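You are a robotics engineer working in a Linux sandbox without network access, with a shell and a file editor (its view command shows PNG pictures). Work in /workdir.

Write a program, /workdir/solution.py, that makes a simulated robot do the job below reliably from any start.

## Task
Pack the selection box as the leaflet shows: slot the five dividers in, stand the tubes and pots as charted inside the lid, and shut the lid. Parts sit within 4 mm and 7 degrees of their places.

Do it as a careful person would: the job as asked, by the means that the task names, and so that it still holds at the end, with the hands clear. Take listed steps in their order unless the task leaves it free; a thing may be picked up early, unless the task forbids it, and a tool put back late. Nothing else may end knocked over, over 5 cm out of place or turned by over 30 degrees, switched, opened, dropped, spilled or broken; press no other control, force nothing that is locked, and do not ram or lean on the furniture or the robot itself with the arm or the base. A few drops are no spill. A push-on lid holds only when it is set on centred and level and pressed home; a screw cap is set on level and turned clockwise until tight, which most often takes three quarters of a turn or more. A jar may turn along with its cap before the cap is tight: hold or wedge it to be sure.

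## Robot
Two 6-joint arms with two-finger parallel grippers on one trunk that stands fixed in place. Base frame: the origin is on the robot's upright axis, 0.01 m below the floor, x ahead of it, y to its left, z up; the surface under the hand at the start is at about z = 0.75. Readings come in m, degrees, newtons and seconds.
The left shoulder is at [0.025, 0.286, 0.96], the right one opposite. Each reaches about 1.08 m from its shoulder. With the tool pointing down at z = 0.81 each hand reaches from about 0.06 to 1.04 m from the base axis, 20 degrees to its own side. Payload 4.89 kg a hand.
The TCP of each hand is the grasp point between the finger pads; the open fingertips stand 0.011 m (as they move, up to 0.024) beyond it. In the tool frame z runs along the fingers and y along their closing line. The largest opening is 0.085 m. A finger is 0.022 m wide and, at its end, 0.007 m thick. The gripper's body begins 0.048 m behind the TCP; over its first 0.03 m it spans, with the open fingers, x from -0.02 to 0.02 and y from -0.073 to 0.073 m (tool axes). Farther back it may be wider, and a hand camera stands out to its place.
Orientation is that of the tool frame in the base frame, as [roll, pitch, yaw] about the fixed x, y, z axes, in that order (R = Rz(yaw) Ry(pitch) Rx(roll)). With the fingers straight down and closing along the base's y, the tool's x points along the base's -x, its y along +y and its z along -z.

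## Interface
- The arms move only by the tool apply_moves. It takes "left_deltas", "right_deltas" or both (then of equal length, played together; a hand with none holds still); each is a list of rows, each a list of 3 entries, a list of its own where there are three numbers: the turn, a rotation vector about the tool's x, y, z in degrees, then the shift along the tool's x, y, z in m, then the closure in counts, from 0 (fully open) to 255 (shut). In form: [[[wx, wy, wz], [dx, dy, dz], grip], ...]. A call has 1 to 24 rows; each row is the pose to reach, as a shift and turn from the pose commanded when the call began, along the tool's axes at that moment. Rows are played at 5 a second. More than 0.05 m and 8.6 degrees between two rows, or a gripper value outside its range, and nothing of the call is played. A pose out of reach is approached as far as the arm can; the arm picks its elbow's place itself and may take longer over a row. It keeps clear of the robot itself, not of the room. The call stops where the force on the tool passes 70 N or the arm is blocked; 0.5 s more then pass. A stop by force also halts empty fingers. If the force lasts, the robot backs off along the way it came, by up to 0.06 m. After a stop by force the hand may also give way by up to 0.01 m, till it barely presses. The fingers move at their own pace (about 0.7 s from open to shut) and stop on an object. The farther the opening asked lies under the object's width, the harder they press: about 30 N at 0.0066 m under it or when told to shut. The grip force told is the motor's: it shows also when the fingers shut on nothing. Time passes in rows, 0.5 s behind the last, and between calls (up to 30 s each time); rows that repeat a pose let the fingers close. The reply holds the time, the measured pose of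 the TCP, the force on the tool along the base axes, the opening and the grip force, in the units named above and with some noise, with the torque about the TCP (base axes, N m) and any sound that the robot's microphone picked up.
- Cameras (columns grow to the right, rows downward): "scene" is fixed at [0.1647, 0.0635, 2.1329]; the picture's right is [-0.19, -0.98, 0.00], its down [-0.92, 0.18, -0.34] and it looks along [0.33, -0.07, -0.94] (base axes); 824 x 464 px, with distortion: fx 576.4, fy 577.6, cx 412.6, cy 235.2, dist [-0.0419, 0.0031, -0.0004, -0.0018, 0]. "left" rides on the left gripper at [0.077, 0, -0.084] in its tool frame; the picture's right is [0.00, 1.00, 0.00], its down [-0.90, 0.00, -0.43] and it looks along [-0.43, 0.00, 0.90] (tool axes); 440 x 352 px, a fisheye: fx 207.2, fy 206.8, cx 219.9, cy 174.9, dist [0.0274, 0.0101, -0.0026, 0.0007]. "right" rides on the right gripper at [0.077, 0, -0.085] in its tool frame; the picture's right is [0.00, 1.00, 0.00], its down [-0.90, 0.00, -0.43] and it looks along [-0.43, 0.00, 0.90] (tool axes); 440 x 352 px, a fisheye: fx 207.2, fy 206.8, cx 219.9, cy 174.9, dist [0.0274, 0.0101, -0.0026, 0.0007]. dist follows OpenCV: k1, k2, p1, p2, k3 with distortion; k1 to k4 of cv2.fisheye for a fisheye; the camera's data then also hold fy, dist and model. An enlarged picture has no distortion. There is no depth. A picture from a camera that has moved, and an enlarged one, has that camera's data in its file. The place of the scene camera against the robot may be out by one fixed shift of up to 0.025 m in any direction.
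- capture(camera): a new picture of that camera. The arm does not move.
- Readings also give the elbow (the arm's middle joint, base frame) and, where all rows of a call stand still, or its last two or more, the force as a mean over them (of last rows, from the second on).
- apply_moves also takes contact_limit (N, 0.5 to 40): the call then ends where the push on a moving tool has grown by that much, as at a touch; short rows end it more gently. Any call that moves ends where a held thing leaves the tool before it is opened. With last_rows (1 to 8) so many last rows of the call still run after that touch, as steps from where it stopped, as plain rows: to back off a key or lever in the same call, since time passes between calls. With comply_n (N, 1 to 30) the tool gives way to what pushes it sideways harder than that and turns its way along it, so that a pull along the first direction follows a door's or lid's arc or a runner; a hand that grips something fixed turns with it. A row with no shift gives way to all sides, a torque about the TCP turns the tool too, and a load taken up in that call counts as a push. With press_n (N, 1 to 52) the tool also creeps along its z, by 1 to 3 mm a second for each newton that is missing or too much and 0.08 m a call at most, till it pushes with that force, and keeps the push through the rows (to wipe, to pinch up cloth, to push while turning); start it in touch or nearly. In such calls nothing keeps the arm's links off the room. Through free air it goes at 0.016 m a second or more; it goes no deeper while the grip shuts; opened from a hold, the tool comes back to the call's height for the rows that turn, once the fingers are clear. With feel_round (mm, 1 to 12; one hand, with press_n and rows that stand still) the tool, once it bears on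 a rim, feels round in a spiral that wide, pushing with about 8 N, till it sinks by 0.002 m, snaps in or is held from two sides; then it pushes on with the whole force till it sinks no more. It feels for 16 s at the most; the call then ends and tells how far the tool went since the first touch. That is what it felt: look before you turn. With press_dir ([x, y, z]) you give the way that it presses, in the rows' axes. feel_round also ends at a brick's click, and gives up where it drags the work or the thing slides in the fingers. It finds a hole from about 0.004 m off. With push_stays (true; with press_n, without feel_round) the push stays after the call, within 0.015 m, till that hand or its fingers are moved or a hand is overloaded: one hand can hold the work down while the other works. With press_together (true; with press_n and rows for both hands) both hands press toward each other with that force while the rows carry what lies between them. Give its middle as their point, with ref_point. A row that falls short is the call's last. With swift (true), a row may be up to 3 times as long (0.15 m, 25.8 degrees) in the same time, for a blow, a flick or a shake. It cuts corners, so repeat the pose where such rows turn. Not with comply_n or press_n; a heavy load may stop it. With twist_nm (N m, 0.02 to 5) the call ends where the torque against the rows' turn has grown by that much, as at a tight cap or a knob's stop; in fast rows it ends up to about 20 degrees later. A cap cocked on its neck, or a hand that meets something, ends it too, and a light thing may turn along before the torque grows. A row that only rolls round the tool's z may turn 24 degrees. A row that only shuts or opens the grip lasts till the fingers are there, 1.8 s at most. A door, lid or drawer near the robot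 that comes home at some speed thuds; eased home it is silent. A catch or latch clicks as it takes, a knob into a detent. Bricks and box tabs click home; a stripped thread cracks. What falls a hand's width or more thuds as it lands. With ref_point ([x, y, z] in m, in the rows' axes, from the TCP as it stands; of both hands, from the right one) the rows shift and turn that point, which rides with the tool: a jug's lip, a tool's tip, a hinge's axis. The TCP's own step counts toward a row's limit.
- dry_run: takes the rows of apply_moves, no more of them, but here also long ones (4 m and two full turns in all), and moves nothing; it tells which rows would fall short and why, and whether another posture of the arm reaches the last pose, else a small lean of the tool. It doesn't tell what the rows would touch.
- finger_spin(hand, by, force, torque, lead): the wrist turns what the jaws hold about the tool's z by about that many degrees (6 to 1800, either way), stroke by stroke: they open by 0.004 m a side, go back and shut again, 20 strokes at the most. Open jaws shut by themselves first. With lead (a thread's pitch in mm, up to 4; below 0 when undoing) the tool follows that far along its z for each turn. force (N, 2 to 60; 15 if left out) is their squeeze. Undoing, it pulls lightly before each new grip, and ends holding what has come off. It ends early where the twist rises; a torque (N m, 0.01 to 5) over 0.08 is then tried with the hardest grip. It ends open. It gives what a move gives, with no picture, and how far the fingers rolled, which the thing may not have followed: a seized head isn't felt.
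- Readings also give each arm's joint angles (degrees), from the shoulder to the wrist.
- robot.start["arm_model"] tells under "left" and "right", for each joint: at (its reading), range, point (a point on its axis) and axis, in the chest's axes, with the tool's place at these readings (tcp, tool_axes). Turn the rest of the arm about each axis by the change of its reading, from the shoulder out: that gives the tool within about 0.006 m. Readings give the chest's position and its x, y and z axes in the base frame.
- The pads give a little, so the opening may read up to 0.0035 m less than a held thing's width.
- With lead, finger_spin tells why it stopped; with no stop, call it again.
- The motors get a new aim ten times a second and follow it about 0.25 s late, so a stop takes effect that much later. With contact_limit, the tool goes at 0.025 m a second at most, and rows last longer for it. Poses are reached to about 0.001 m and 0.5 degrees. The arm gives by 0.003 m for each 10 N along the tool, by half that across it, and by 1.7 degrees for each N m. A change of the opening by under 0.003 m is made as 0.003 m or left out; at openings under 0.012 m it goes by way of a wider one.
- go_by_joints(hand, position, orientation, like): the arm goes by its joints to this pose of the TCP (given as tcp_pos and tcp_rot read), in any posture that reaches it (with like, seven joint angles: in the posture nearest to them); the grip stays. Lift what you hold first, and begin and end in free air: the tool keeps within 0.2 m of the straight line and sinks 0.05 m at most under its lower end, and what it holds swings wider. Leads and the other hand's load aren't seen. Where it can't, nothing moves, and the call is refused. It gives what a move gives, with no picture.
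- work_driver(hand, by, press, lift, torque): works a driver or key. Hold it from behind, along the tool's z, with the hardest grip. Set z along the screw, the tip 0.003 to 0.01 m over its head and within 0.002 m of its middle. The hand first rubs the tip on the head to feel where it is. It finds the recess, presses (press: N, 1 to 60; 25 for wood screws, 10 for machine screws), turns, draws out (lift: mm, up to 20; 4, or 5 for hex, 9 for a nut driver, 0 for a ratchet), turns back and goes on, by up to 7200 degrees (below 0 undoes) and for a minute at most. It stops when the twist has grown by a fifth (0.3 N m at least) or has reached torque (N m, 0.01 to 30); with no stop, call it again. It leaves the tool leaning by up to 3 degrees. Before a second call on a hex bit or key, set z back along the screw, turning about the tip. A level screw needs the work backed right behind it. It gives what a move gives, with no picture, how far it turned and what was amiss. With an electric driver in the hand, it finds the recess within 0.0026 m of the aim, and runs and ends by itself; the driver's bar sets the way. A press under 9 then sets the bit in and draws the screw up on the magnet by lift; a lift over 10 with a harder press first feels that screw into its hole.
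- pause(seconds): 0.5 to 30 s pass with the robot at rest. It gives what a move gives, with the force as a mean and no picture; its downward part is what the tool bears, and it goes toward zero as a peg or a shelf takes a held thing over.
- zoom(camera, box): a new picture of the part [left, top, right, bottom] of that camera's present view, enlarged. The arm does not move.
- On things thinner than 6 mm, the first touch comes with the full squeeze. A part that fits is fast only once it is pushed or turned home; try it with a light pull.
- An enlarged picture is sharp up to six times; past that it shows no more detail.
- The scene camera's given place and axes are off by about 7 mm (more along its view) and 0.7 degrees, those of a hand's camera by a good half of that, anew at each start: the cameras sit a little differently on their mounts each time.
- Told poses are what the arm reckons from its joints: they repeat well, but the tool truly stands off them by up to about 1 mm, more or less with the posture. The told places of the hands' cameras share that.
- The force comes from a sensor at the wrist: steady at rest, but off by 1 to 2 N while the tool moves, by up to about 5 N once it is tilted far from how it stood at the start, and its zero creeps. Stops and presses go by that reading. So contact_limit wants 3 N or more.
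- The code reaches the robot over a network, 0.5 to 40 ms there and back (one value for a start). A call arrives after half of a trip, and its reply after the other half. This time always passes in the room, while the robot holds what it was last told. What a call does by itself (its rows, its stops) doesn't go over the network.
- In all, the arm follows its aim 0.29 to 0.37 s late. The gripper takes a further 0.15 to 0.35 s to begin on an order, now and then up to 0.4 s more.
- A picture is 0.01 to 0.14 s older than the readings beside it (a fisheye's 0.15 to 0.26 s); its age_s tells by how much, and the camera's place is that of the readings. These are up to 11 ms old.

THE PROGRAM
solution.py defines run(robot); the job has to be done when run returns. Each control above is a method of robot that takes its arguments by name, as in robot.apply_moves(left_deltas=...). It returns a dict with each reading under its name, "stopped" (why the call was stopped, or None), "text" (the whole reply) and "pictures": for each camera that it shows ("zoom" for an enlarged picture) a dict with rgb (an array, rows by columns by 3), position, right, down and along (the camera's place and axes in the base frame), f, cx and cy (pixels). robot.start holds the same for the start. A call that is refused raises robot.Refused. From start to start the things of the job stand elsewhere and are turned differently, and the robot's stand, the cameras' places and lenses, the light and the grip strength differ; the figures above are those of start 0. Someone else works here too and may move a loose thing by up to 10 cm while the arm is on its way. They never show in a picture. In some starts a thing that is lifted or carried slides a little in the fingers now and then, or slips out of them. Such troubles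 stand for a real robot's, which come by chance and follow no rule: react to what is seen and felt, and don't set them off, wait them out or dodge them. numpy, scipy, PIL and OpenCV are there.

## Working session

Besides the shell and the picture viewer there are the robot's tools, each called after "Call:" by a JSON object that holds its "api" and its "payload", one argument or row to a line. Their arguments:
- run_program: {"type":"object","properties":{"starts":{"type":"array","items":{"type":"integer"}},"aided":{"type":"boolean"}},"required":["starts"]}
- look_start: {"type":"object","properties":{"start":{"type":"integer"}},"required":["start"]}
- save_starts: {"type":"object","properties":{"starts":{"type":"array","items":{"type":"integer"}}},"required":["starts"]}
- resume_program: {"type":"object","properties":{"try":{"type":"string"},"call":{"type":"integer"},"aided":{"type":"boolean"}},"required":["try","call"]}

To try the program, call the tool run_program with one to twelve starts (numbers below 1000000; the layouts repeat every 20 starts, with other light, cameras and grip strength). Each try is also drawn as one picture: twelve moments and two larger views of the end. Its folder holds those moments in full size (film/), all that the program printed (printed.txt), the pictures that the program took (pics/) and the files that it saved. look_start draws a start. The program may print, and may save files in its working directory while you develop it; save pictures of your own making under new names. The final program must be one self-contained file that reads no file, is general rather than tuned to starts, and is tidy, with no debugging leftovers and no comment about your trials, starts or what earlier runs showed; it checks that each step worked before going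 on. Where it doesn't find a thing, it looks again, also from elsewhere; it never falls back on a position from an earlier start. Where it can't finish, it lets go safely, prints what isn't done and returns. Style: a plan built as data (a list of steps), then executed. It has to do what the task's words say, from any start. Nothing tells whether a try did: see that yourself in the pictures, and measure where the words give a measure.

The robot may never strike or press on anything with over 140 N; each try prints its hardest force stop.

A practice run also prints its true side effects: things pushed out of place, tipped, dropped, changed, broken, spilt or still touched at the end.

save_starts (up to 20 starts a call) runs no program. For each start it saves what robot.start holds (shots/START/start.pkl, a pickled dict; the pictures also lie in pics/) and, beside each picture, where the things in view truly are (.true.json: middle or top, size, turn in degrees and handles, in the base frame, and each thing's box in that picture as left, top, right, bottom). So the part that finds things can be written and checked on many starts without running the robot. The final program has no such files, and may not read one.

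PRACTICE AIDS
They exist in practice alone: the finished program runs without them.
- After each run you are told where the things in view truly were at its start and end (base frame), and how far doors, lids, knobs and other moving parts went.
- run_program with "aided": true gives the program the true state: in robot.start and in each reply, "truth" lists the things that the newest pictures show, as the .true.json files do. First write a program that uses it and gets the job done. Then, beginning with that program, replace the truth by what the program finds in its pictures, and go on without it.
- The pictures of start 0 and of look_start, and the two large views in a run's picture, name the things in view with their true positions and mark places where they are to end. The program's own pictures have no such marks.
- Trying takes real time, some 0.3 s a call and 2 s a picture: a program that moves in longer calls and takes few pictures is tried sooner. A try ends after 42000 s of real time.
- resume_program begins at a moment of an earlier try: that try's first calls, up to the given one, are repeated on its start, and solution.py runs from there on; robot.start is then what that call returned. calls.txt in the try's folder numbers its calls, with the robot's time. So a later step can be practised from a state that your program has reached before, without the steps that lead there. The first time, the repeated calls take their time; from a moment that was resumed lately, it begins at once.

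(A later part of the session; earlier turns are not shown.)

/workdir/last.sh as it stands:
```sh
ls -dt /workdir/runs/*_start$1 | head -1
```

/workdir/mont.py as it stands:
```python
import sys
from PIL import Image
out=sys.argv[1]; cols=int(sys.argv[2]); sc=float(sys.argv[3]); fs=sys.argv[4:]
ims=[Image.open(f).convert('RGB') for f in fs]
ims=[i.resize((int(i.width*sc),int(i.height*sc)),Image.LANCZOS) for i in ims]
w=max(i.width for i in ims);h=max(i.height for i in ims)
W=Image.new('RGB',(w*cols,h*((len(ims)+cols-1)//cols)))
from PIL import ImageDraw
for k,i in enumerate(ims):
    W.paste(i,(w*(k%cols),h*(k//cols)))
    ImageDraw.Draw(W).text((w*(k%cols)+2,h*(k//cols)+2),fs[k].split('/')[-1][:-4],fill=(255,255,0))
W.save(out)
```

```bash
cd /workdir; R=$(./last.sh 12); tail -1 $R/log.txt; python3 - <<E
import pickle
L=pickle.load(open('$R/rec.pkl','rb'))
for i in list(range(83,92))+[100,101,103]:
    n,kw,r=L[i]
    if 'time' in r: print(i,n,len(kw.get('left_deltas',[])),r['time'],r['left_tcp_pos'],r['left_tcp_rot'],r['left_ft_force'],[round(x,4) for x in kw['left_deltas'][-1][1]] if 'left_deltas' in kw else '')
print(L[74][2]['text'][:200],'...',L[74][2]['text'][-300:])
E
grep 'gripped\|in_hand\|hover\|seat' $R/log.txt | tail -16 | cut -c1-150; python3 mont.py /tmp/m.png 4 1 $R/pics/{069,080,102,104,181}_zoom.png $R/pics/076_left.png $(ls $R/pics/1[56]*_zoom.png | tail -2)
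```

```text
[232] cpu 18.84
83 apply_moves 6 161.3 [0.5932, 0.5239, 0.844] [179.9, -0.4, 168.4] [-0.5, -0.8, 0.6] [0.0, 0.0, -0.05]
84 apply_moves 17 165.4 [0.6785, 0.2302, 0.8378] [179.7, 0.9, -173.2] [0.2, -0.9, 19.7] [-0.1411, -0.2702, 0.0144]
85 pause 0 166.4 [0.6784, 0.23, 0.8373] [179.7, 0.9, -173.3] [0.9, -1.2, 18.7] 
87 pause 0 167.5 [0.6785, 0.2298, 0.8372] [179.8, 0.9, -173.3] [1.4, -2.0, 18.2] 
89 apply_moves 2 168.6 [0.6746, 0.2307, 0.815] [180.0, -0.8, -172.9] [-0.5, -0.9, 0.4] [0.0024, 0.0004, 0.0135]
90 pause 0 169.6 [0.6743, 0.2308, 0.8146] [179.9, -0.8, -172.9] [0.6, -1.2, 0.4] 
91 apply_moves 9 171.1 [0.6747, 0.2307, 0.8093] [180.0, -0.8, -172.9] [-0.4, -0.7, 1.7] [-0.0022, -0.0011, 0.0264]
100 apply_moves 17 187.9 [0.6821, 0.1841, 0.8302] [-180.0, 0.1, -173.1] [-0.2, -1.3, 0.6] [-0.1557, -0.2736, 0.0145]
101 pause 0 188.9 [0.6822, 0.1841, 0.8306] [-180.0, 0.2, -173.1] [-0.3, -0.9, 0.8] 
103 pause 0 190.0 [0.6822, 0.1842, 0.8305] [-180.0, 0.2, -173.1] [-0.3, -1.1, 0.9] 
time: 149.8
left_tcp_pos: [0.7024, 0.1626, 0.9302]
left_tcp_rot: [180.0, 0.0, 97.2]
left_ft_force: [0.3, -0.3, 0.9]
left_torque: [0.03, 0.05, 0.01]
left_gripper_width: 0.0
left_finger_force: 17.2
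left ... 0149, -0.2669, 1.3502]
left joints allow a turn about the tool's z of: [100.0, -240.0]
chest position: [0.0001, 0.0001, 0.96]
chest axes: [[1.0, 0.0, -0.0001], [0.0, 1.0, 0.0], [0.0001, 0.0, 1.0]]
stopped in row 12 (left hand): the held thing left the tool; the commanded pose is now the measured one
[114] gripped 0.0024 15.4 [-0.3 -0.9  1.3]
[120] in_hand short divider [ 2.6635  0.092  -3.3841] [-0.0039 -1.2545 -0.1329] 0.8125 65 mid [0.703  0.1391 0.8038]
[122] hover err [ 0.136   0.1636 34.0853] 0.3167 [ 0.9 -0.8  0.9]
[123] seat [ 0.336  -0.7364 13.1853] [ 0.2 -0.8  1.4] 0.0024
[130] gripped 0.0024 15.1 [-0.3 -0.4  1. ]
[136] in_hand short divider [ 1.5801  0.0941 -3.2736] [-0.0232 -1.5589 -0.2019] 0.8077 63 mid [0.7107 0.0934 0.8061]
[138] hover err [ 0.2758 -0.4537 34.3491] 0.3099 [-0.4 -0.8  0.9]
[139] seat [-0.1242 -0.1537  7.4491] [-0.2 -0.2  1.7] 0.0024
[146] gripped 0.0288 20.6 [ 0.1 -0.3  0.8]
[152] in_hand green tube [ 0.0787  0.2636 -0.2082] [-0.1417 -0.0184  0.    ] 0.806 216 mid [0.7157 0.2578 0.8293]
[154] hover err [-0.0721 -0.4718 33.7618] 0.3275 [-0.1 -0.6  0.5]
[155] seat [-0.2721 -0.6718 29.0618] [ 0.4 -0.6  1.4] 0.0288
[164] gripped 0.0291 20.3 [-0.2  0.8  0.2]
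[170] in_hand purple tube [-0.5862  0.4351  0.2606] [-0.1976  0.3849  0.    ] 0.692 191 mid [0.7205 0.2115 0.8284]
[172] hover err [ 0.204   0.1659 33.8678] 0.3414 [-0.1  0.5  0. ]
[173] seat [ 0.604   0.1659 25.4678] [0.1 0.2 1.3] 0.0291Traceback (most recent call last):
  File "/workdir/mont.py", line 4, in <module>
    ims=[Image.open(f).convert('RGB') for f in fs]
         ~~~~~~~~~~^^^
    fp = builtins.open(filename, "rb")
FileNotFoundError: [Errno 2] No such file or directory: '/workdir/runs/006_start12/pics/069_zoom.png'
```

View /tmp/m.png

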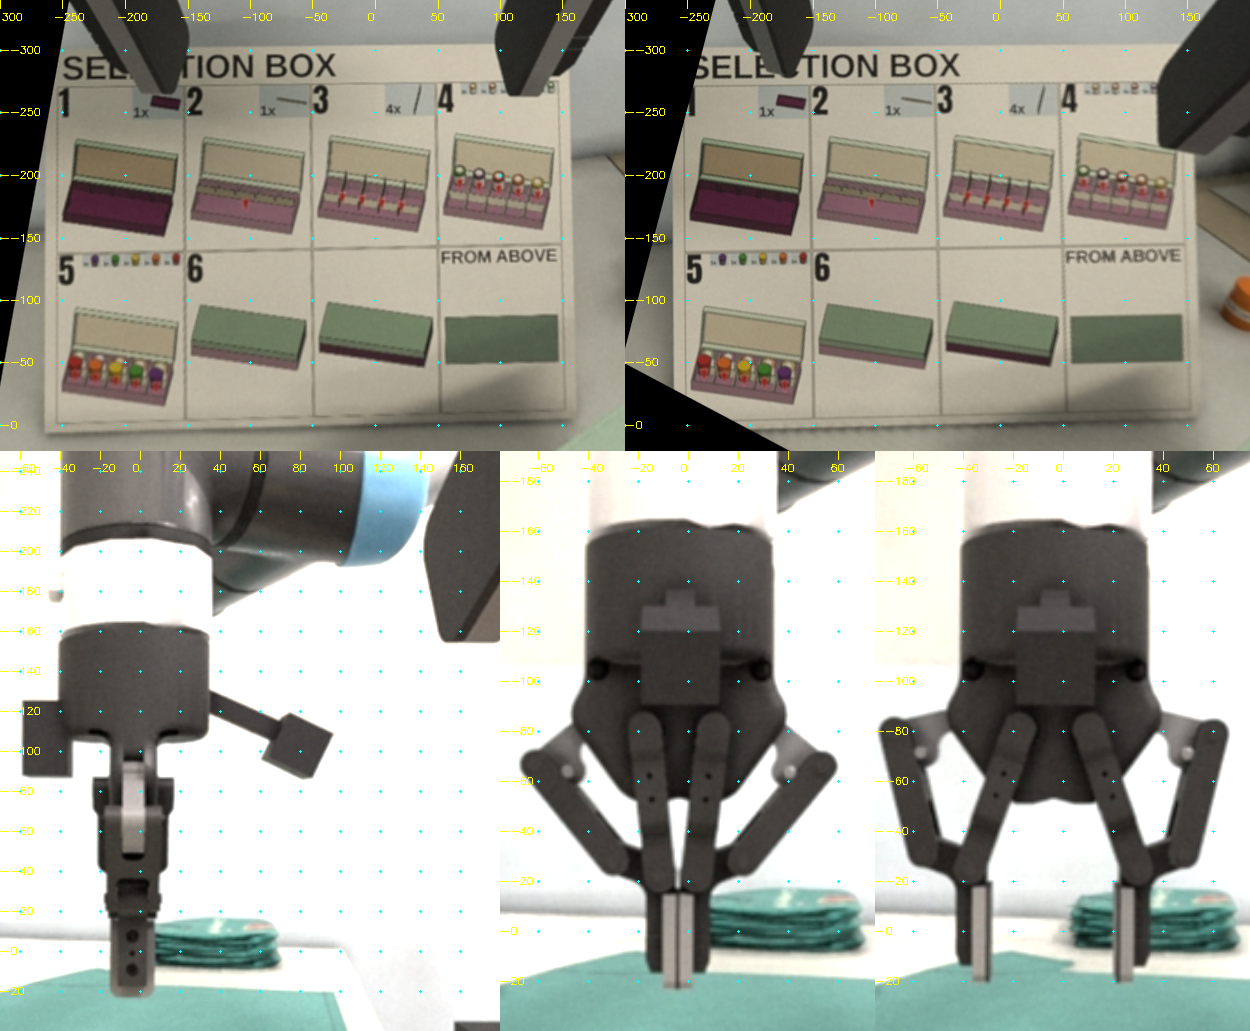

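```bash
cd /workdir && ls && ls src dev runs && cat build.sh && wc -l src/* dev/*
```

```text
__pycache__
build.sh
dev
last.sh
mont.py
ms.py
pics
runs
shots
solution.py
src
start0
tr.py
truth.py
dev:
base0.py
e1.py
e2.py
e3.py
rec.py
sol.py
t1.py
t2.py
t3.py
t4.py
t5.py
vis0.py
x0.pkl
x_005_start20.pkl
x_005_start40.pkl

runs:
003_start14
004_start0
005_start20
005_start40
006_start12

src:
10_geometry.py
20_vision.py
30_arm.py
40_parts.py
50_bench.py
60_survey.py
70_pack.py
#!/bin/bash
cd /workdir
if [ "$1" = final ]; then cat src/*.py | grep -v '^ *dbg(' > solution.py
else cat src/*.py $1 dev/rec.py > solution.py; fi
cat src/*.py > dev/sol.py; echo '
def dbg(*a):
    with np.printoptions(precision=4, suppress=True, linewidth=200): print(*[("%.4g" % x) if isinstance(x, float) else x for x in a])' >> dev/sol.py
python3 -m py_compile solution.py
   137 src/10_geometry.py
   230 src/20_vision.py
   165 src/30_arm.py
    86 src/40_parts.py
   145 src/50_bench.py
   159 src/60_survey.py
   140 src/70_pack.py
    41 dev/base0.py
    33 dev/e1.py
    43 dev/e2.py
    19 dev/e3.py
    31 dev/rec.py
  1065 dev/sol.py
    28 dev/t1.py
    30 dev/t2.py
    51 dev/t3.py
    16 dev/t4.py
    14 dev/t5.py
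    58 dev/vis0.py
     0 dev/x0.pkl
     1 dev/x_005_start20.pkl
     0 dev/x_005_start40.pkl
  2492 total
```

```bash
cd /workdir && cat src/10_geometry.py src/20_vision.py
```

```text
"""Packs the selection box: dividers in, tubes and pots as charted, lid shut.

Lengths are in metres and angles in degrees. Poses are 4 x 4 matrices in the base frame.
"""
import itertools
import math
from dataclasses import dataclass

import cv2
import numpy as np
from scipy.optimize import least_squares
from scipy.spatial.transform import Rotation

# The box's frame: origin under its middle, x along it, y toward the hinge.
BOX_X, BOX_Y, BOX_TOP, BOX_FLOOR, WALL = 0.1188, 0.0486, 0.0316, 0.004, 0.0028
PITCH, RIB = 0.0468, 0.005
LID_DEPTH, LID_OPEN = 0.0215, 112.0
# A divider's frame: origin in the middle of its lower edge, x along it, z up.
LONG_HALF, SHORT_HALF, DIVIDER_HEIGHT, CARD = 0.1153, 0.0451, 0.028, 0.0028
# The holder's frame: origin under its middle, y toward the long divider.
HOLDER_HALF, HOLDER_TOP, HOLDER_BLOCKS = 0.0798, 0.0076, 0.016
LONG_SEAT, SHORT_SEAT_Y, SHORT_SEATS_X = 0.0615, -0.0304, (-0.0612, -0.0204, 0.0204, 0.0612)
# The leaflet's frame: origin in the middle of its foot, x toward its back.
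LEAFLET_HALF, LEAFLET_LENGTH, LEAFLET_LEAN = 0.212, 0.307, 29.0
# The arms.
SHOULDER, UPPER_ARM, FOREARM = (0.06, 0.42, 0.96), 0.425, 0.392
WRIST_ASIDE, WRIST_LINK, TOOL_LENGTH = 0.134, 0.1, 0.242
MAX_SPAN, MAX_ROLL, FULL_OPEN = 0.8125, 172.0, 0.085
NOMINAL_TABLE = 0.745
WORK_X, WORK_Y = (0.3, 1.25), (-0.65, 0.75)
HUES = {"red": 0, "orange": 24, "yellow": 50, "green": 112, "purple": 274}


class Trouble(Exception):
    """A step did not go as it should."""


# ---------------------------------------------------------------- geometry

def frame(rotation=np.eye(3), origin=(0, 0, 0)):
    pose = np.eye(4)
    pose[:3, :3], pose[:3, 3] = rotation, origin
    return pose


def shift(x=0.0, y=0.0, z=0.0):
    return frame(origin=(x, y, z))


def turn(axis, degrees):
    i, j = {"x": (1, 2), "y": (2, 0), "z": (0, 1)}[axis]
    c, s = math.cos(math.radians(degrees)), math.sin(math.radians(degrees))
    pose = np.eye(4)
    pose[i, i], pose[i, j], pose[j, i], pose[j, j] = c, -s, s, c
    return pose


def nudge(six):
    """The pose of a shift and a rotation vector."""
    return frame(cv2.Rodrigues(np.radians(six[3:]))[0], six[:3])


def inverse(pose):
    return frame(pose[:3, :3].T, -pose[:3, :3].T @ pose[:3, 3])


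def apply(pose, points):
    return np.asarray(points, float) @ pose[:3, :3].T + pose[:3, 3]


def norm(vectors):
    return np.linalg.norm(vectors, axis=-1)


def unit(vectors):
    return vectors / np.maximum(norm(vectors), 1e-12)[..., None]


def wrap(degrees):
    return (degrees + 180) % 360 - 180


def yaw_of(pose):
    return math.degrees(math.atan2(pose[1, 0], pose[0, 0]))


def distance(a, b):
    return float(norm(a[:3, 3] - b[:3, 3]))


def angle(a, b):
    return math.degrees(math.acos(np.clip((np.sum(a[:3, :3] * b[:3, :3]) - 1) / 2, -1, 1)))


def pointing(heading, tilt=0.0):
    """Fingers down, the camera looking toward the heading; a tilt swings the fingers that way."""
    return turn("z", heading) @ turn("y", 180 - tilt)


def lattice(xs, ys, zs):
    return np.array(list(itertools.product(xs, ys, zs)), float)


def circle(radius, z, count=48):
    t = np.linspace(0, 2 * math.pi, count, endpoint=False)
    return np.c_[radius * np.cos(t), radius * np.sin(t), np.full(count, z)]


def balls(points, radius):
    return np.c_[points, np.full(len(points), radius)]


def moved_balls(pose, some):
    return np.c_[apply(pose, some[:, :3]), some[:, 3]]


class Solid:
    """A cuboid between two corners, its upright edges rounded: an obstacle to hands and sight."""

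    def __init__(self, pose, low, high, rounding=0.0):
        low, high = np.array(low, float), np.array(high, float)
        self.to_local = inverse(pose @ shift(*(low + high) / 2))
        self.half, self.rounding = abs(high - low) / 2, rounding

    def gap(self, points):
        q = abs(apply(self.to_local, points)) - self.half
        x, y, z = q[..., 0] + self.rounding, q[..., 1] + self.rounding, q[..., 2]
        side = np.hypot(np.maximum(x, 0), np.maximum(y, 0)) + np.minimum(np.maximum(x, y), 0)
        side -= self.rounding
        return np.hypot(np.maximum(side, 0), np.maximum(z, 0)) + np.minimum(np.maximum(side, z), 0)

    def hides(self, eye, points):
        start = apply(self.to_local, eye)
        ray = apply(self.to_local, points) - start + 1e-9
        a, b = (-self.half - 0.001 - start) / ray, (self.half + 0.001 - start) / ray
        enter, leave = np.minimum(a, b).max(-1), np.maximum(a, b).min(-1)
        return (enter < leave) & (leave > 0) & (enter < 1 - 0.004 / norm(ray))


# ---------------------------------------------------------------- vision

def tint(hue, spread, least, most=1.0):
    """A test for colours near a hue whose saturation lies between two bounds."""
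    def test(rgb):
        h, s, v = np.moveaxis(cv2.cvtColor(rgb.astype(np.float32), cv2.COLOR_RGB2HSV), -1, 0)
        return (abs(wrap(h - hue)) <= spread) & (s >= least) & (s <= most) & (v > 18)
    return test


def is_pale(rgb):
    return tint(0, 180, 0.0, 0.3)(rgb) & (rgb[..., 1] > 70)


is_plum = tint(323, 24, 0.2)
is_wood = tint(31, 13, 0.34, 0.8)
is_card = tint(43, 20, 0.085, 0.34)
is_mint = tint(135, 35, 0.08, 0.4)
IS_COLOUR = {name: tint(hue, 22 if name in ("green", "purple") else 12,
                        0.35 if name in ("green", "purple") else 0.5) for name, hue in HUES.items()}


class View:
    """A white-balanced picture with its camera's pose and the balls of the hand in front of it."""

    def __init__(self, picture, gains, mount=np.eye(4), screen=np.zeros((0, 4))):
        self.rgb = (picture["rgb"] * gains).astype(np.float32)
        self.smooth = cv2.GaussianBlur(self.rgb, (0, 0), 0.7)
        axes = np.c_[picture["right"], picture["down"], picture["along"]]
        self.told = frame(Rotation.from_matrix(axes).as_matrix(), picture["position"])
        self.pose, self.screen = self.told @ mount, screen
        self.focal = np.array([picture["f"], picture.get("fy", picture["f"])])
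        self.centre = np.array([picture["cx"], picture["cy"]])
        self.model, self.dist = picture.get("model"), picture.get("dist")

    @property
    def eye(self):
        return self.pose[:3, 3]

    def pixels(self, local):
        """Where points given in the camera's frame fall in the picture."""
        if self.model == "fisheye":
            t = np.arctan2(norm(local[..., :2]), local[..., 2])
            bent = t * np.polyval([*self.dist[::-1], 1], t * t)
            return unit(local[..., :2]) * bent[..., None] * self.focal + self.centre
        flat = local[..., :2] / np.maximum(local[..., 2:], 1e-3)
        if self.model == "radial":
            flat = flat * (1 + self.dist[0] * np.minimum(norm(flat), 1.5) ** 2)[..., None]
        return flat * self.focal + self.centre

    def project(self, points):
        return self.pixels(apply(inverse(self.pose), points))

    def frames(self, points):
        uv = self.project(points)
        return ((uv > 4) & (uv < np.array(self.rgb.shape[1::-1]) - 5)).all(-1)

    def sees(self, points, solids=()):
        points = np.asarray(points, float)
        seen = self.frames(points)
        for solid in solids:
            seen &= ~solid.hides(self.eye, points)
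        rays, centres = points - self.eye, self.screen[:, :3] - self.eye
        along = np.clip(unit(rays) @ centres.T, 0, norm(rays)[:, None])
        off = norm(centres) ** 2 - 2 * along * (unit(rays) @ centres.T) + along ** 2
        return seen & (off > (self.screen[:, 3] + 0.0015) ** 2).all(1)

    def at(self, uv, image=None):
        uv = np.clip(uv, -1e4, 1e4).astype(np.float32)
        return cv2.remap(self.smooth if image is None else image, uv[..., 0], uv[..., 1],
                         cv2.INTER_LINEAR)

    def colours(self, points):
        """The colours at a grid of points (a plain list counts as one row)."""
        uv = self.project(points)
        return self.at(uv if uv.ndim == 3 else uv[None])

    def edges(self, uv, normals, inside, reach):
        """How far along each normal the colour stops being 'inside', and where that was found."""
        steps = np.arange(-reach - 6.0, reach + 7)
        line = uv[:, None] + steps[:, None] * normals[:, None]
        aside = (normals[:, ::-1] * [1, -1])[:, None]
        sharp, soft = (sum(self.at(line + k * aside, image) for k in (-1.5, 0, 1.5)) / 3
                       for image in (self.rgb, self.smooth))
        member = inside(soft).astype(np.float32)
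        other = (1 - member) * (soft.max(-1) > 10)
        behind = np.array([[1, 1, 1, 0, 0, 0, 0, 0, 0]]) / 3
        score = np.minimum(cv2.filter2D(member, -1, behind), cv2.filter2D(other, -1, behind[:, ::-1]))
        rank = score + 0.1 * cv2.filter2D(member, -1, np.array([[1.0, 0, -1]])) - 0.1 * abs(steps) / reach
        rows, best = np.arange(len(uv)), rank[:, 6:-6].argmax(1) + 6
        slope = norm(np.diff(sharp, axis=1) * [0.55, 0.75, 0.35])
        near = best[:, None] + np.arange(-2, 2)
        peak = near[rows, slope[rows[:, None], near].argmax(1)]
        a, b, c = (np.log(slope[rows, peak + k] + 2) for k in (-1, 0, 1))
        fine = np.clip(0.5 * (a - c) / np.minimum(a - 2 * b + c, -1e-3), -1, 1)
        return steps[peak] + 0.5 + fine, score[rows, best] > 0.9

    def outline(self, pose, corners, solids):
        """Visible points of a convex part's outline (in its own frame), their pixels and normals."""
        local = apply(inverse(self.pose) @ pose, corners)
        flat = local[:, :2] / np.maximum(local[:, 2:], 1e-3)
        hull = cv2.convexHull((flat * 1000).astype(np.float32), returnPoints=False)[:, 0]
        ring = corners[np.r_[hull, hull[0]]]
        run = np.r_[0, np.cumsum(norm(np.diff(ring, axis=0)))]
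        marks = (np.arange(160) + 0.5) * run[-1] / 160
        points, ahead = (np.array([np.interp(marks + d, run, axis) for axis in ring.T]).T
                         for d in (0, 1e-5))
        seen = self.sees(apply(pose, points), solids)
        uv = self.project(apply(pose, points))
        normals = unit(self.project(apply(pose, ahead)) - uv)[:, ::-1] * [1, -1]
        return points[seen], uv[seen], normals[seen]


def white_gains(rgb):
    """Gains that turn the grey bench and walls neutral."""
    pixels = cv2.blur(rgb, (5, 5)).astype(np.float32)
    gains = np.ones(3)
    for most in (0.2, 0.1):
        grey = pixels[tint(0, 180, 0, most)(pixels * gains) & (pixels[..., 1] > 75)]
        if len(grey):
            gains = np.median(grey.mean(1, keepdims=True) / grey, axis=0)
    return gains


@dataclass
class Fit:
    pose: np.ndarray
    share: float        # the part of the visible outline on which the picture has an edge
    count: int          # the number of such points
    mount: np.ndarray


def fit_outline(views, parts, pose, freedom, reach, solids=(), mount_freedom=(0,) * 6):
    """Moves a model, and the camera's mount if that is free, till its outline meets the edges.

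    parts are pairs of a convex part's corners and its colour test. freedom is the expected error
    along and about the model's axes (0 where fixed), and reach how far off edges are sought.
    """
    spread = np.r_[freedom, mount_freedom].astype(float)
    free = np.flatnonzero(spread)
    mount = inverse(views[0].told) @ views[0].pose

    def unpack(x):
        full = np.zeros(12)
        full[free] = x * spread[free]
        return pose @ nudge(full[:6]), mount @ nudge(full[6:])

    def misses(x):
        placed, mounted = unpack(x)
        return np.concatenate([
            ((view.pixels(apply(inverse(view.told @ mounted) @ placed, points)) - uv) * normals).sum(1)
            for view, points, uv, normals in found])

    x = np.zeros(len(free))
    for part_of_reach in (1, 0.5, 0.15, 0):
        placed, mounted = unpack(x)
        found, sought = [], 0
        for view, (corners, inside) in itertools.product(views, parts):
            view.pose = view.told @ mounted
            points, uv, normals = view.outline(placed, corners, solids)
            if len(points):
                scale = view.focal[0] / distance(view.pose, placed)
                offsets, ok = view.edges(uv, normals, inside, int(part_of_reach * reach * scale) + 3)
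                found.append((view, points[ok], (uv + offsets[:, None] * normals)[ok], normals[ok]))
                sought += len(points)
        if sum(len(entry[1]) for entry in found) < 12:
            return Fit(pose, 0.0, 0, mount)
        soft = 0.6 + 0.2 * part_of_reach * reach * scale

        def costs(x):
            miss = misses(x) / soft
            return np.r_[0.5 * np.sign(miss) * np.sqrt(np.log1p(miss ** 2)), x]
        x = least_squares(costs, x, max_nfev=25).x
    good = int((abs(misses(x)) < max(1.2, 0.0005 * scale)).sum())
    placed, mounted = unpack(x)
    return Fit(placed, good / sought, good, mounted)


def bench_grid(z, step, xs=WORK_X, ys=WORK_Y):
    x, y = np.meshgrid(np.arange(*xs, step), np.arange(*ys, step))
    return np.stack([x, y, np.full_like(x, z)], -1)


def spot(views, pattern, table, yaws):
    """The pose on the bench at which a pattern of colour patches matches best, and its score.

    A pattern lists (colour test, height, patches), each patch as (x0, x1, y0, y1, weight).
    """
    step, size = 0.004, 60
    maps = []
    for test, height, _ in pattern:
        grid = bench_grid(table + height, step)
        colours = [view.colours(grid) for view in views]
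        hits = [test(c) for c in colours]
        looks = sum((hit | (c.max(-1) > 60)).astype(np.float32) for hit, c in zip(hits, colours))
        maps.append(sum(hit.astype(np.float32) for hit in hits) / np.maximum(looks, 1))
    around = bench_grid(0, 1, (-size, size + 1), (-size, size + 1)) * step
    best = (-np.inf, None)
    for yaw in yaws:
        x, y, _ = np.moveaxis(apply(turn("z", -yaw), around), -1, 0)
        score = 0
        for image, (_, _, patches) in zip(maps, pattern):
            masks = [((x >= x0) & (x <= x1) & (y >= y0) & (y <= y1), w) for x0, x1, y0, y1, w in patches]
            kernel = sum(w * mask / mask.sum() for mask, w in masks)
            score = score + cv2.filter2D(image, -1, kernel, borderType=cv2.BORDER_CONSTANT)
        if score.max() > best[0]:
            x, y, _ = grid[np.unravel_index(score.argmax(), score.shape)]
            best = (float(score.max()), shift(x, y, table) @ turn("z", yaw))
    return best[1], best[0]


def island(half_x, half_y, border):
    """Patches that score 1 for a rectangle of a colour with none of it around."""
    ratio = half_x * half_y / ((half_x + border) * (half_y + border) - half_x * half_y)
    return [(-half_x, half_x, -half_y, half_y, 1 + ratio),
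            (-half_x - border, half_x + border, -half_y - border, half_y + border, -1 - ratio)]


BOX_PATTERN = [(is_plum, 0.02, island(BOX_X, BOX_Y, 0.03)),
               (is_mint, 0.118, [(-0.11, 0.11, 0.086, 0.103, 0.3), (-0.11, 0.11, -0.103, -0.086, -0.3)])]
HOLDER_PATTERN = [(is_wood, HOLDER_TOP, island(HOLDER_HALF, HOLDER_HALF, 0.025))]
LEAFLET_PATTERN = [
    (is_mint, 0.064, [(0.026, 0.044, y - 0.036, y + 0.036, 0.2) for y in (0.051, -0.051, -0.153)]
     + [(x, x + 0.012, -0.19, 0.09, -0.3) for x in (-0.016, 0.074)]),
    (is_plum, 0.152, [(0.075, 0.093, y - 0.036, y + 0.036, 0.15) for y in (0.155, 0.051, -0.051, -0.153)]
     + [(0.03, 0.045, -0.19, 0.19, -0.4)])]
BOX_PARTS = [(lattice((-BOX_X, BOX_X), (-BOX_Y, BOX_Y), (0, BOX_TOP)), is_plum)]
HOLDER_PARTS = [(lattice(*[(-HOLDER_HALF, HOLDER_HALF)] * 2, (0, HOLDER_TOP - 0.0008)), is_wood)]
```

```bash
cd /workdir && cat src/30_arm.py src/40_parts.py
```

```text
# ---------------------------------------------------------------- arms

def fingertip(opening):
    """How far the fingertips stand beyond the TCP."""
    return math.sqrt(0.05715 ** 2 - (opening / 2 - 0.005) ** 2) - 0.0332


def hand_balls(opening, camera):
    """The gripper and its camera as balls (x, y, z, radius) in the tool's frame."""
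    tip, y = fingertip(opening), opening / 2
    knuckle, elbow = (y + 0.026, tip - 0.051), (0.057 + 0.11 * opening, -0.066 - 0.28 * opening)
    finger = np.vstack([
        balls(lattice((-0.0075, -0.0025, 0.0025, 0.0075), [y + 0.0035],
                      tip - np.array([0.0035, 0.01, 0.017, 0.024, 0.031])), 0.0035),
        balls(lattice((-0.004, 0.004), [y + 0.0082], tip - np.array([0.012, 0.02, 0.028, 0.036])), 0.005),
        balls(lattice((-0.007, 0.007), (y + 0.008, y + 0.017), [tip - 0.047]), 0.0075),
        balls([(x, *p) for x in (-0.006, 0.006) for p in np.linspace(knuckle, elbow, 5)], 0.008),
        balls([(x, *p) for x in (-0.0115, 0.0115)
               for p in np.linspace((y + 0.008, tip - 0.045), (0.013, -0.082), 5)[1:]], 0.0075),
        balls([(0, 0.012, -0.066), (0, 0.033, -0.085)], 0.015),
        balls([(-0.045, 0.008, -0.098), (-0.045, 0.008, -0.115)], 0.012)])
    return np.vstack([finger, finger * [1, -1, 1, 1], balls(circle(0.028, -0.114, 10), 0.011),
                      balls(lattice([0], [0], (-0.145, -0.175, -0.205)), 0.042),
                      balls([camera + (0.005, 0, -0.019)], 0.022)])


def grip_counts(opening):
    widths, counts = (0, 0.0185, 0.0312, 0.0484, 0.0653, FULL_OPEN), (255, 200, 160, 110, 60, 0)
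    return int(round(np.interp(opening, widths, counts)))


class Arm:
    """One arm with its gripper and camera."""

    def __init__(self, robot, name):
        self.robot, self.name, self.side = robot, name, 1 if name == "left" else -1
        self.shoulder = np.array(SHOULDER) * (1, self.side, 1)
        self.reading = robot.start
        self.aim, self.opening = self.pose, FULL_OPEN
        self.load, self.hold = None, None      # the part in the fingers, and its pose in the tool
        picture = robot.start["pictures"][name]
        self.gains, self.mount = white_gains(picture["rgb"]), np.eye(4)
        self.lens = View(picture, self.gains)
        self.told_camera = inverse(self.pose) @ self.lens.told

    @property
    def pose(self):
        rotation = Rotation.from_euler("xyz", self.reading[self.name + "_tcp_rot"], degrees=True)
        return frame(rotation.as_matrix(), self.reading[self.name + "_tcp_pos"])

    @property
    def width(self):
        return self.reading[self.name + "_gripper_width"]

    @property
    def force(self):
        return np.array(self.reading[self.name + "_ft_force"])

    @property
    def camera(self):
        return self.told_camera @ self.mount

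    def body(self, opening=None):
        """The balls of the hand as it is now with its load, or of the empty hand at an opening."""
        hand = hand_balls(min(self.width, FULL_OPEN) if opening is None else opening, self.camera[:3, 3])
        if opening is None and self.load:
            return np.vstack([moved_balls(self.hold, self.load.balls), hand])
        return hand

    def posture(self, poses):
        """For each tool pose: the shoulder-to-wrist span (inf out of reach), the hand's heading
        counted on through the wrist's roll, and the balls of the wrist and forearm."""
        poses = np.asarray(poses)
        x, z, up = poses[:, :3, 0], poses[:, :3, 2], np.array([0, 0, 1.0])
        wrist = poses[:, :3, 3] - TOOL_LENGTH * z - self.shoulder
        bearing = (np.arctan2(wrist[:, 1], wrist[:, 0])
                   + self.side * np.arcsin(np.minimum(WRIST_ASIDE / norm(wrist[:, :2]), 1)))
        ahead = np.c_[np.cos(bearing), np.sin(bearing), 0 * bearing]
        aside = np.cross(up, ahead)
        link = unit(np.cross(z, aside))
        knee = wrist - WRIST_LINK * link
        end = knee + self.side * WRIST_ASIDE * aside
        span = norm(end)
        roll = np.degrees(np.arctan2((np.cross(link, x) * z).sum(1), -(link * x).sum(1)))
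        along = (span ** 2 + UPPER_ARM ** 2 - FOREARM ** 2) / (2 * span)
        rise = np.sqrt(np.maximum(UPPER_ARM ** 2 - along ** 2, 0))
        elbow = unit(end) * along[:, None] + np.cross(unit(end), aside) * rise[:, None]
        centres = [wrist, wrist - 0.05 * link, knee - 0.008 * link, (knee + end) / 2,
                   end + self.side * 0.01 * aside] + [end + k * (elbow - end) for k in (0.15, 0.3, 0.45, 0.6)]
        ok = ((span < MAX_SPAN) & ((end * ahead).sum(1) > 0.17) & (abs(roll) < MAX_ROLL)
              & (abs((z * aside).sum(1)) < 0.9))
        return np.where(ok, span, np.inf), np.degrees(bearing) + roll, np.stack(centres, 1) + self.shoulder

    def between(self, start, end, parts):
        """Poses on the straight way from start to end, turning the way that the wrist can."""
        swings, headings = [], []
        for pose in (start, end):
            axis = np.cross((0, 0, -1), pose[:3, 2])
            swings.append(unit(axis) * math.degrees(math.atan2(norm(axis), -pose[2, 2])))
            headings.append(yaw_of(nudge(np.r_[0, 0, 0, -swings[-1]]) @ pose) + 180)
        wound = np.diff(self.posture([start, end])[1])[0]
        sweep = wound + wrap(headings[1] - headings[0] - wound)
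        first, last = np.r_[start[:3, 3], swings[0]], np.r_[end[:3, 3], swings[1]]
        return [nudge(first + k * (last - first)) @ pointing(headings[0] + k * sweep) for k in parts]

    def leg(self, start, end, stride):
        """The rows from start to end, easing in and out."""
        probe = self.between(start, end, np.linspace(0, 1, 9))
        turning = 8 * max(angle(a, b) for a, b in zip(probe, probe[1:]))
        count = math.ceil(max(distance(start, end) / stride, turning / 8, 0.01))
        paces = np.convolve(np.ones(count), np.ones(3 if stride > 0.01 else 1))
        return self.between(start, end, np.cumsum(paces) / paces.sum())

    def play(self, poses, **options):
        """Plays poses as rows; returns why it stopped, or None."""
        for chunk in np.array_split(np.array(poses), math.ceil(len(poses) / 21)):
            steps = inverse(self.aim) @ chunk
            turns = Rotation.from_matrix(steps[:, :3, :3]).as_rotvec(degrees=True)
            rows = [[w.tolist(), step[:3, 3].tolist(), grip_counts(self.opening)]
                    for w, step in zip(turns, steps)]
            self.reading = self.robot.apply_moves(**{self.name + "_deltas": rows}, **options)
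            stopped = self.reading["stopped"]
            self.aim = self.pose if stopped else chunk[-1]
            if stopped:
                return stopped
        return None

    def move(self, *goals, stride=0.04):
        """Goes through the goals in free air."""
        rows = [row for a, b in zip((self.aim,) + goals, goals) for row in self.leg(a, b, stride)]
        stopped = self.play(rows)
        if stopped:
            raise Trouble(stopped)

    def feel(self, goal, limit, stride=0.003):
        """Goes slowly toward the goal; returns whether something stopped the hand."""
        return bool(self.play(self.leg(self.aim, goal, stride), contact_limit=limit))

    def grip(self, opening):
        if opening != self.opening:
            self.opening = opening
            self.play([self.aim] * 2)

    def settle(self):
        """Lets the hand come to rest in free air."""
        self.reading = self.robot.pause(seconds=0.5)
        self.aim = self.pose

    def picture(self, points=None):
        """A picture from the hand at rest: enlarged to show the points, or else the whole view."""
        self.settle()
        if points is None:
            picture = self.robot.capture(camera=self.name)["pictures"][self.name]
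        else:
            local = apply(inverse(self.pose @ self.camera), points)
            flat = np.clip(local[:, :2] / np.maximum(local[:, 2:], 1e-3), -1.0, 1.0)
            middle, half = (flat.min(0) + flat.max(0)) / 2, max(np.ptp(flat, axis=0).max() / 2, 0.18)
            middle = np.clip(middle, half - 1.0, 1.0 - half)
            uv = self.lens.pixels(lattice(*[(m - half, m + half) for m in middle], [1]))
            box = [uv[:2, 0].mean(), uv[::2, 1].mean(), uv[2:, 0].mean(), uv[1::2, 1].mean()]
            reply = self.robot.zoom(camera=self.name, box=[int(round(side)) for side in box])
            picture = reply["pictures"]["zoom"]
        return View(picture, self.gains, self.mount, moved_balls(self.pose, self.body()[:-1]))


# ---------------------------------------------------------------- parts

def pinch(x, z, tilt, width):
    """The tool's pose in a part's frame with the fingertips' lowest corner at height z."""
    drop = 0.0075 * abs(math.sin(math.radians(tilt))) + 0.0035 * (1 - math.cos(math.radians(tilt)))
    return shift(x, 0, z + drop) @ pointing(0, tilt) @ shift(z=-fingertip(width))


class Divider:
    width, height, yaws = CARD, DIVIDER_HEIGHT, (0, 180)
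    pick_openings, release_opening = (0.022,), 0.013

    def __init__(self, name, half):
        self.name, self.half, self.pose, self.packed = name, half, None, False
        faces = (-CARD / 2, CARD / 2)
        self.outline = [(np.vstack([lattice((-half, half), faces, (0.004, self.height - 0.004)),
                                    lattice((0.002 - half, half - 0.002), faces, (0, self.height))]), is_card)]
        along = np.linspace(0.002 - half, half - 0.002, int(half / 0.006))
        self.balls = balls(lattice(along, [0], (0.002, self.height - 0.002)), 0.002)

    def solid(self):
        return Solid(self.pose, (-self.half, -CARD / 2, 0), (self.half, CARD / 2, self.height))

    def grasps(self):
        """(cost, tool pose in the part's frame). A short divider is held beside its notch."""
        offsets = (0,) if self.half == LONG_HALF else (-0.022, -0.017, 0.017, 0.022)
        return [(abs(tilt) / 15 + 30 * abs(x), pinch(x, 0.014, tilt, CARD))
                for x in offsets for tilt in (0, 7, -7, 14, -14, 22, -22, 30, -30)]


class Sweet:
    """A tube or a pot; its frame's origin is in the middle of its foot."""
    yaws = range(0, 360, 15)

    def __init__(self, kind, colour):
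        self.name, self.kind, self.colour = f"{colour} {kind}", kind, colour
        self.pose, self.packed = None, False
        self.radius, self.height = (0.0145, 0.044) if kind == "tube" else (0.0165, 0.043)
        r, h = self.radius, self.height
        self.width, self.release_opening = 2 * r, 2 * r + 0.006
        self.pick_openings = (2 * r + 0.026, 2 * r + 0.012)
        cap = [circle(r, h - 0.0075), circle(r, h - 0.0008), circle(r - 0.0008, h)]
        if kind == "tube":
            self.outline = [(np.vstack(cap), IS_COLOUR[colour]), (circle(0.009, h), is_pale)]
        else:
            self.outline = [(np.vstack(cap + [circle(0.0139, 0)]), IS_COLOUR[colour])]
        self.balls = np.vstack([balls(circle(r - 0.003, z, 8), 0.003) for z in (0.003, h / 2, h - 0.003)])

    def solid(self):
        r = self.radius
        return Solid(self.pose, (-r, -r, 0), (r, r, self.height), r)

    def grasps(self):
        """(cost, tool pose in the part's frame). In the box the fingers stay over the dividers."""
        return [(abs(tilt) / 15, pinch(0.003 * np.sign(tilt), DIVIDER_HEIGHT + 0.003, tilt, self.width))
                for tilt in (0, 8, -8, 16, -16, 24, -24, 32, 38, 44)]


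def cap_candidates(view, height):
    """Places at which the view shows something like a cap: (kind, colour, point)."""
    step = 0.0015
    coarse = bench_grid(height, 0.02).reshape(-1, 3)
    shown = coarse[view.frames(coarse)]
    if len(shown) < 2:
        return
    low, high = shown.min(0) - 0.03, shown.max(0) + 0.03
    grid = bench_grid(height, step, (low[0], high[0]), (low[1], high[1]))
    colours = view.colours(grid)
    radii = norm(bench_grid(0, 1, (-17, 18), (-17, 18))) * step

    def fill(mask, inner, outer):
        ring = (radii >= inner) & (radii <= outer)
        return cv2.filter2D(mask.astype(np.float32), -1, ring / ring.sum())

    pale = fill(is_pale(colours), 0, 0.006)
    for colour, test in IS_COLOUR.items():
        mask = test(colours)
        spill = fill(mask, 0.019, 0.025)
        for kind, score, least in (("pot", fill(mask, 0, 0.0145), 0.88),
                                   ("tube", np.minimum(fill(mask, 0.0102, 0.0135), pale), 0.65)):
            count, labels = cv2.connectedComponents(((score > least) & (spill < 0.5)).astype(np.uint8))
            for label in range(1, count):
                blob = labels == label
                yield kind, colour, grid[blob][(score - spill)[blob].argmax()]
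```

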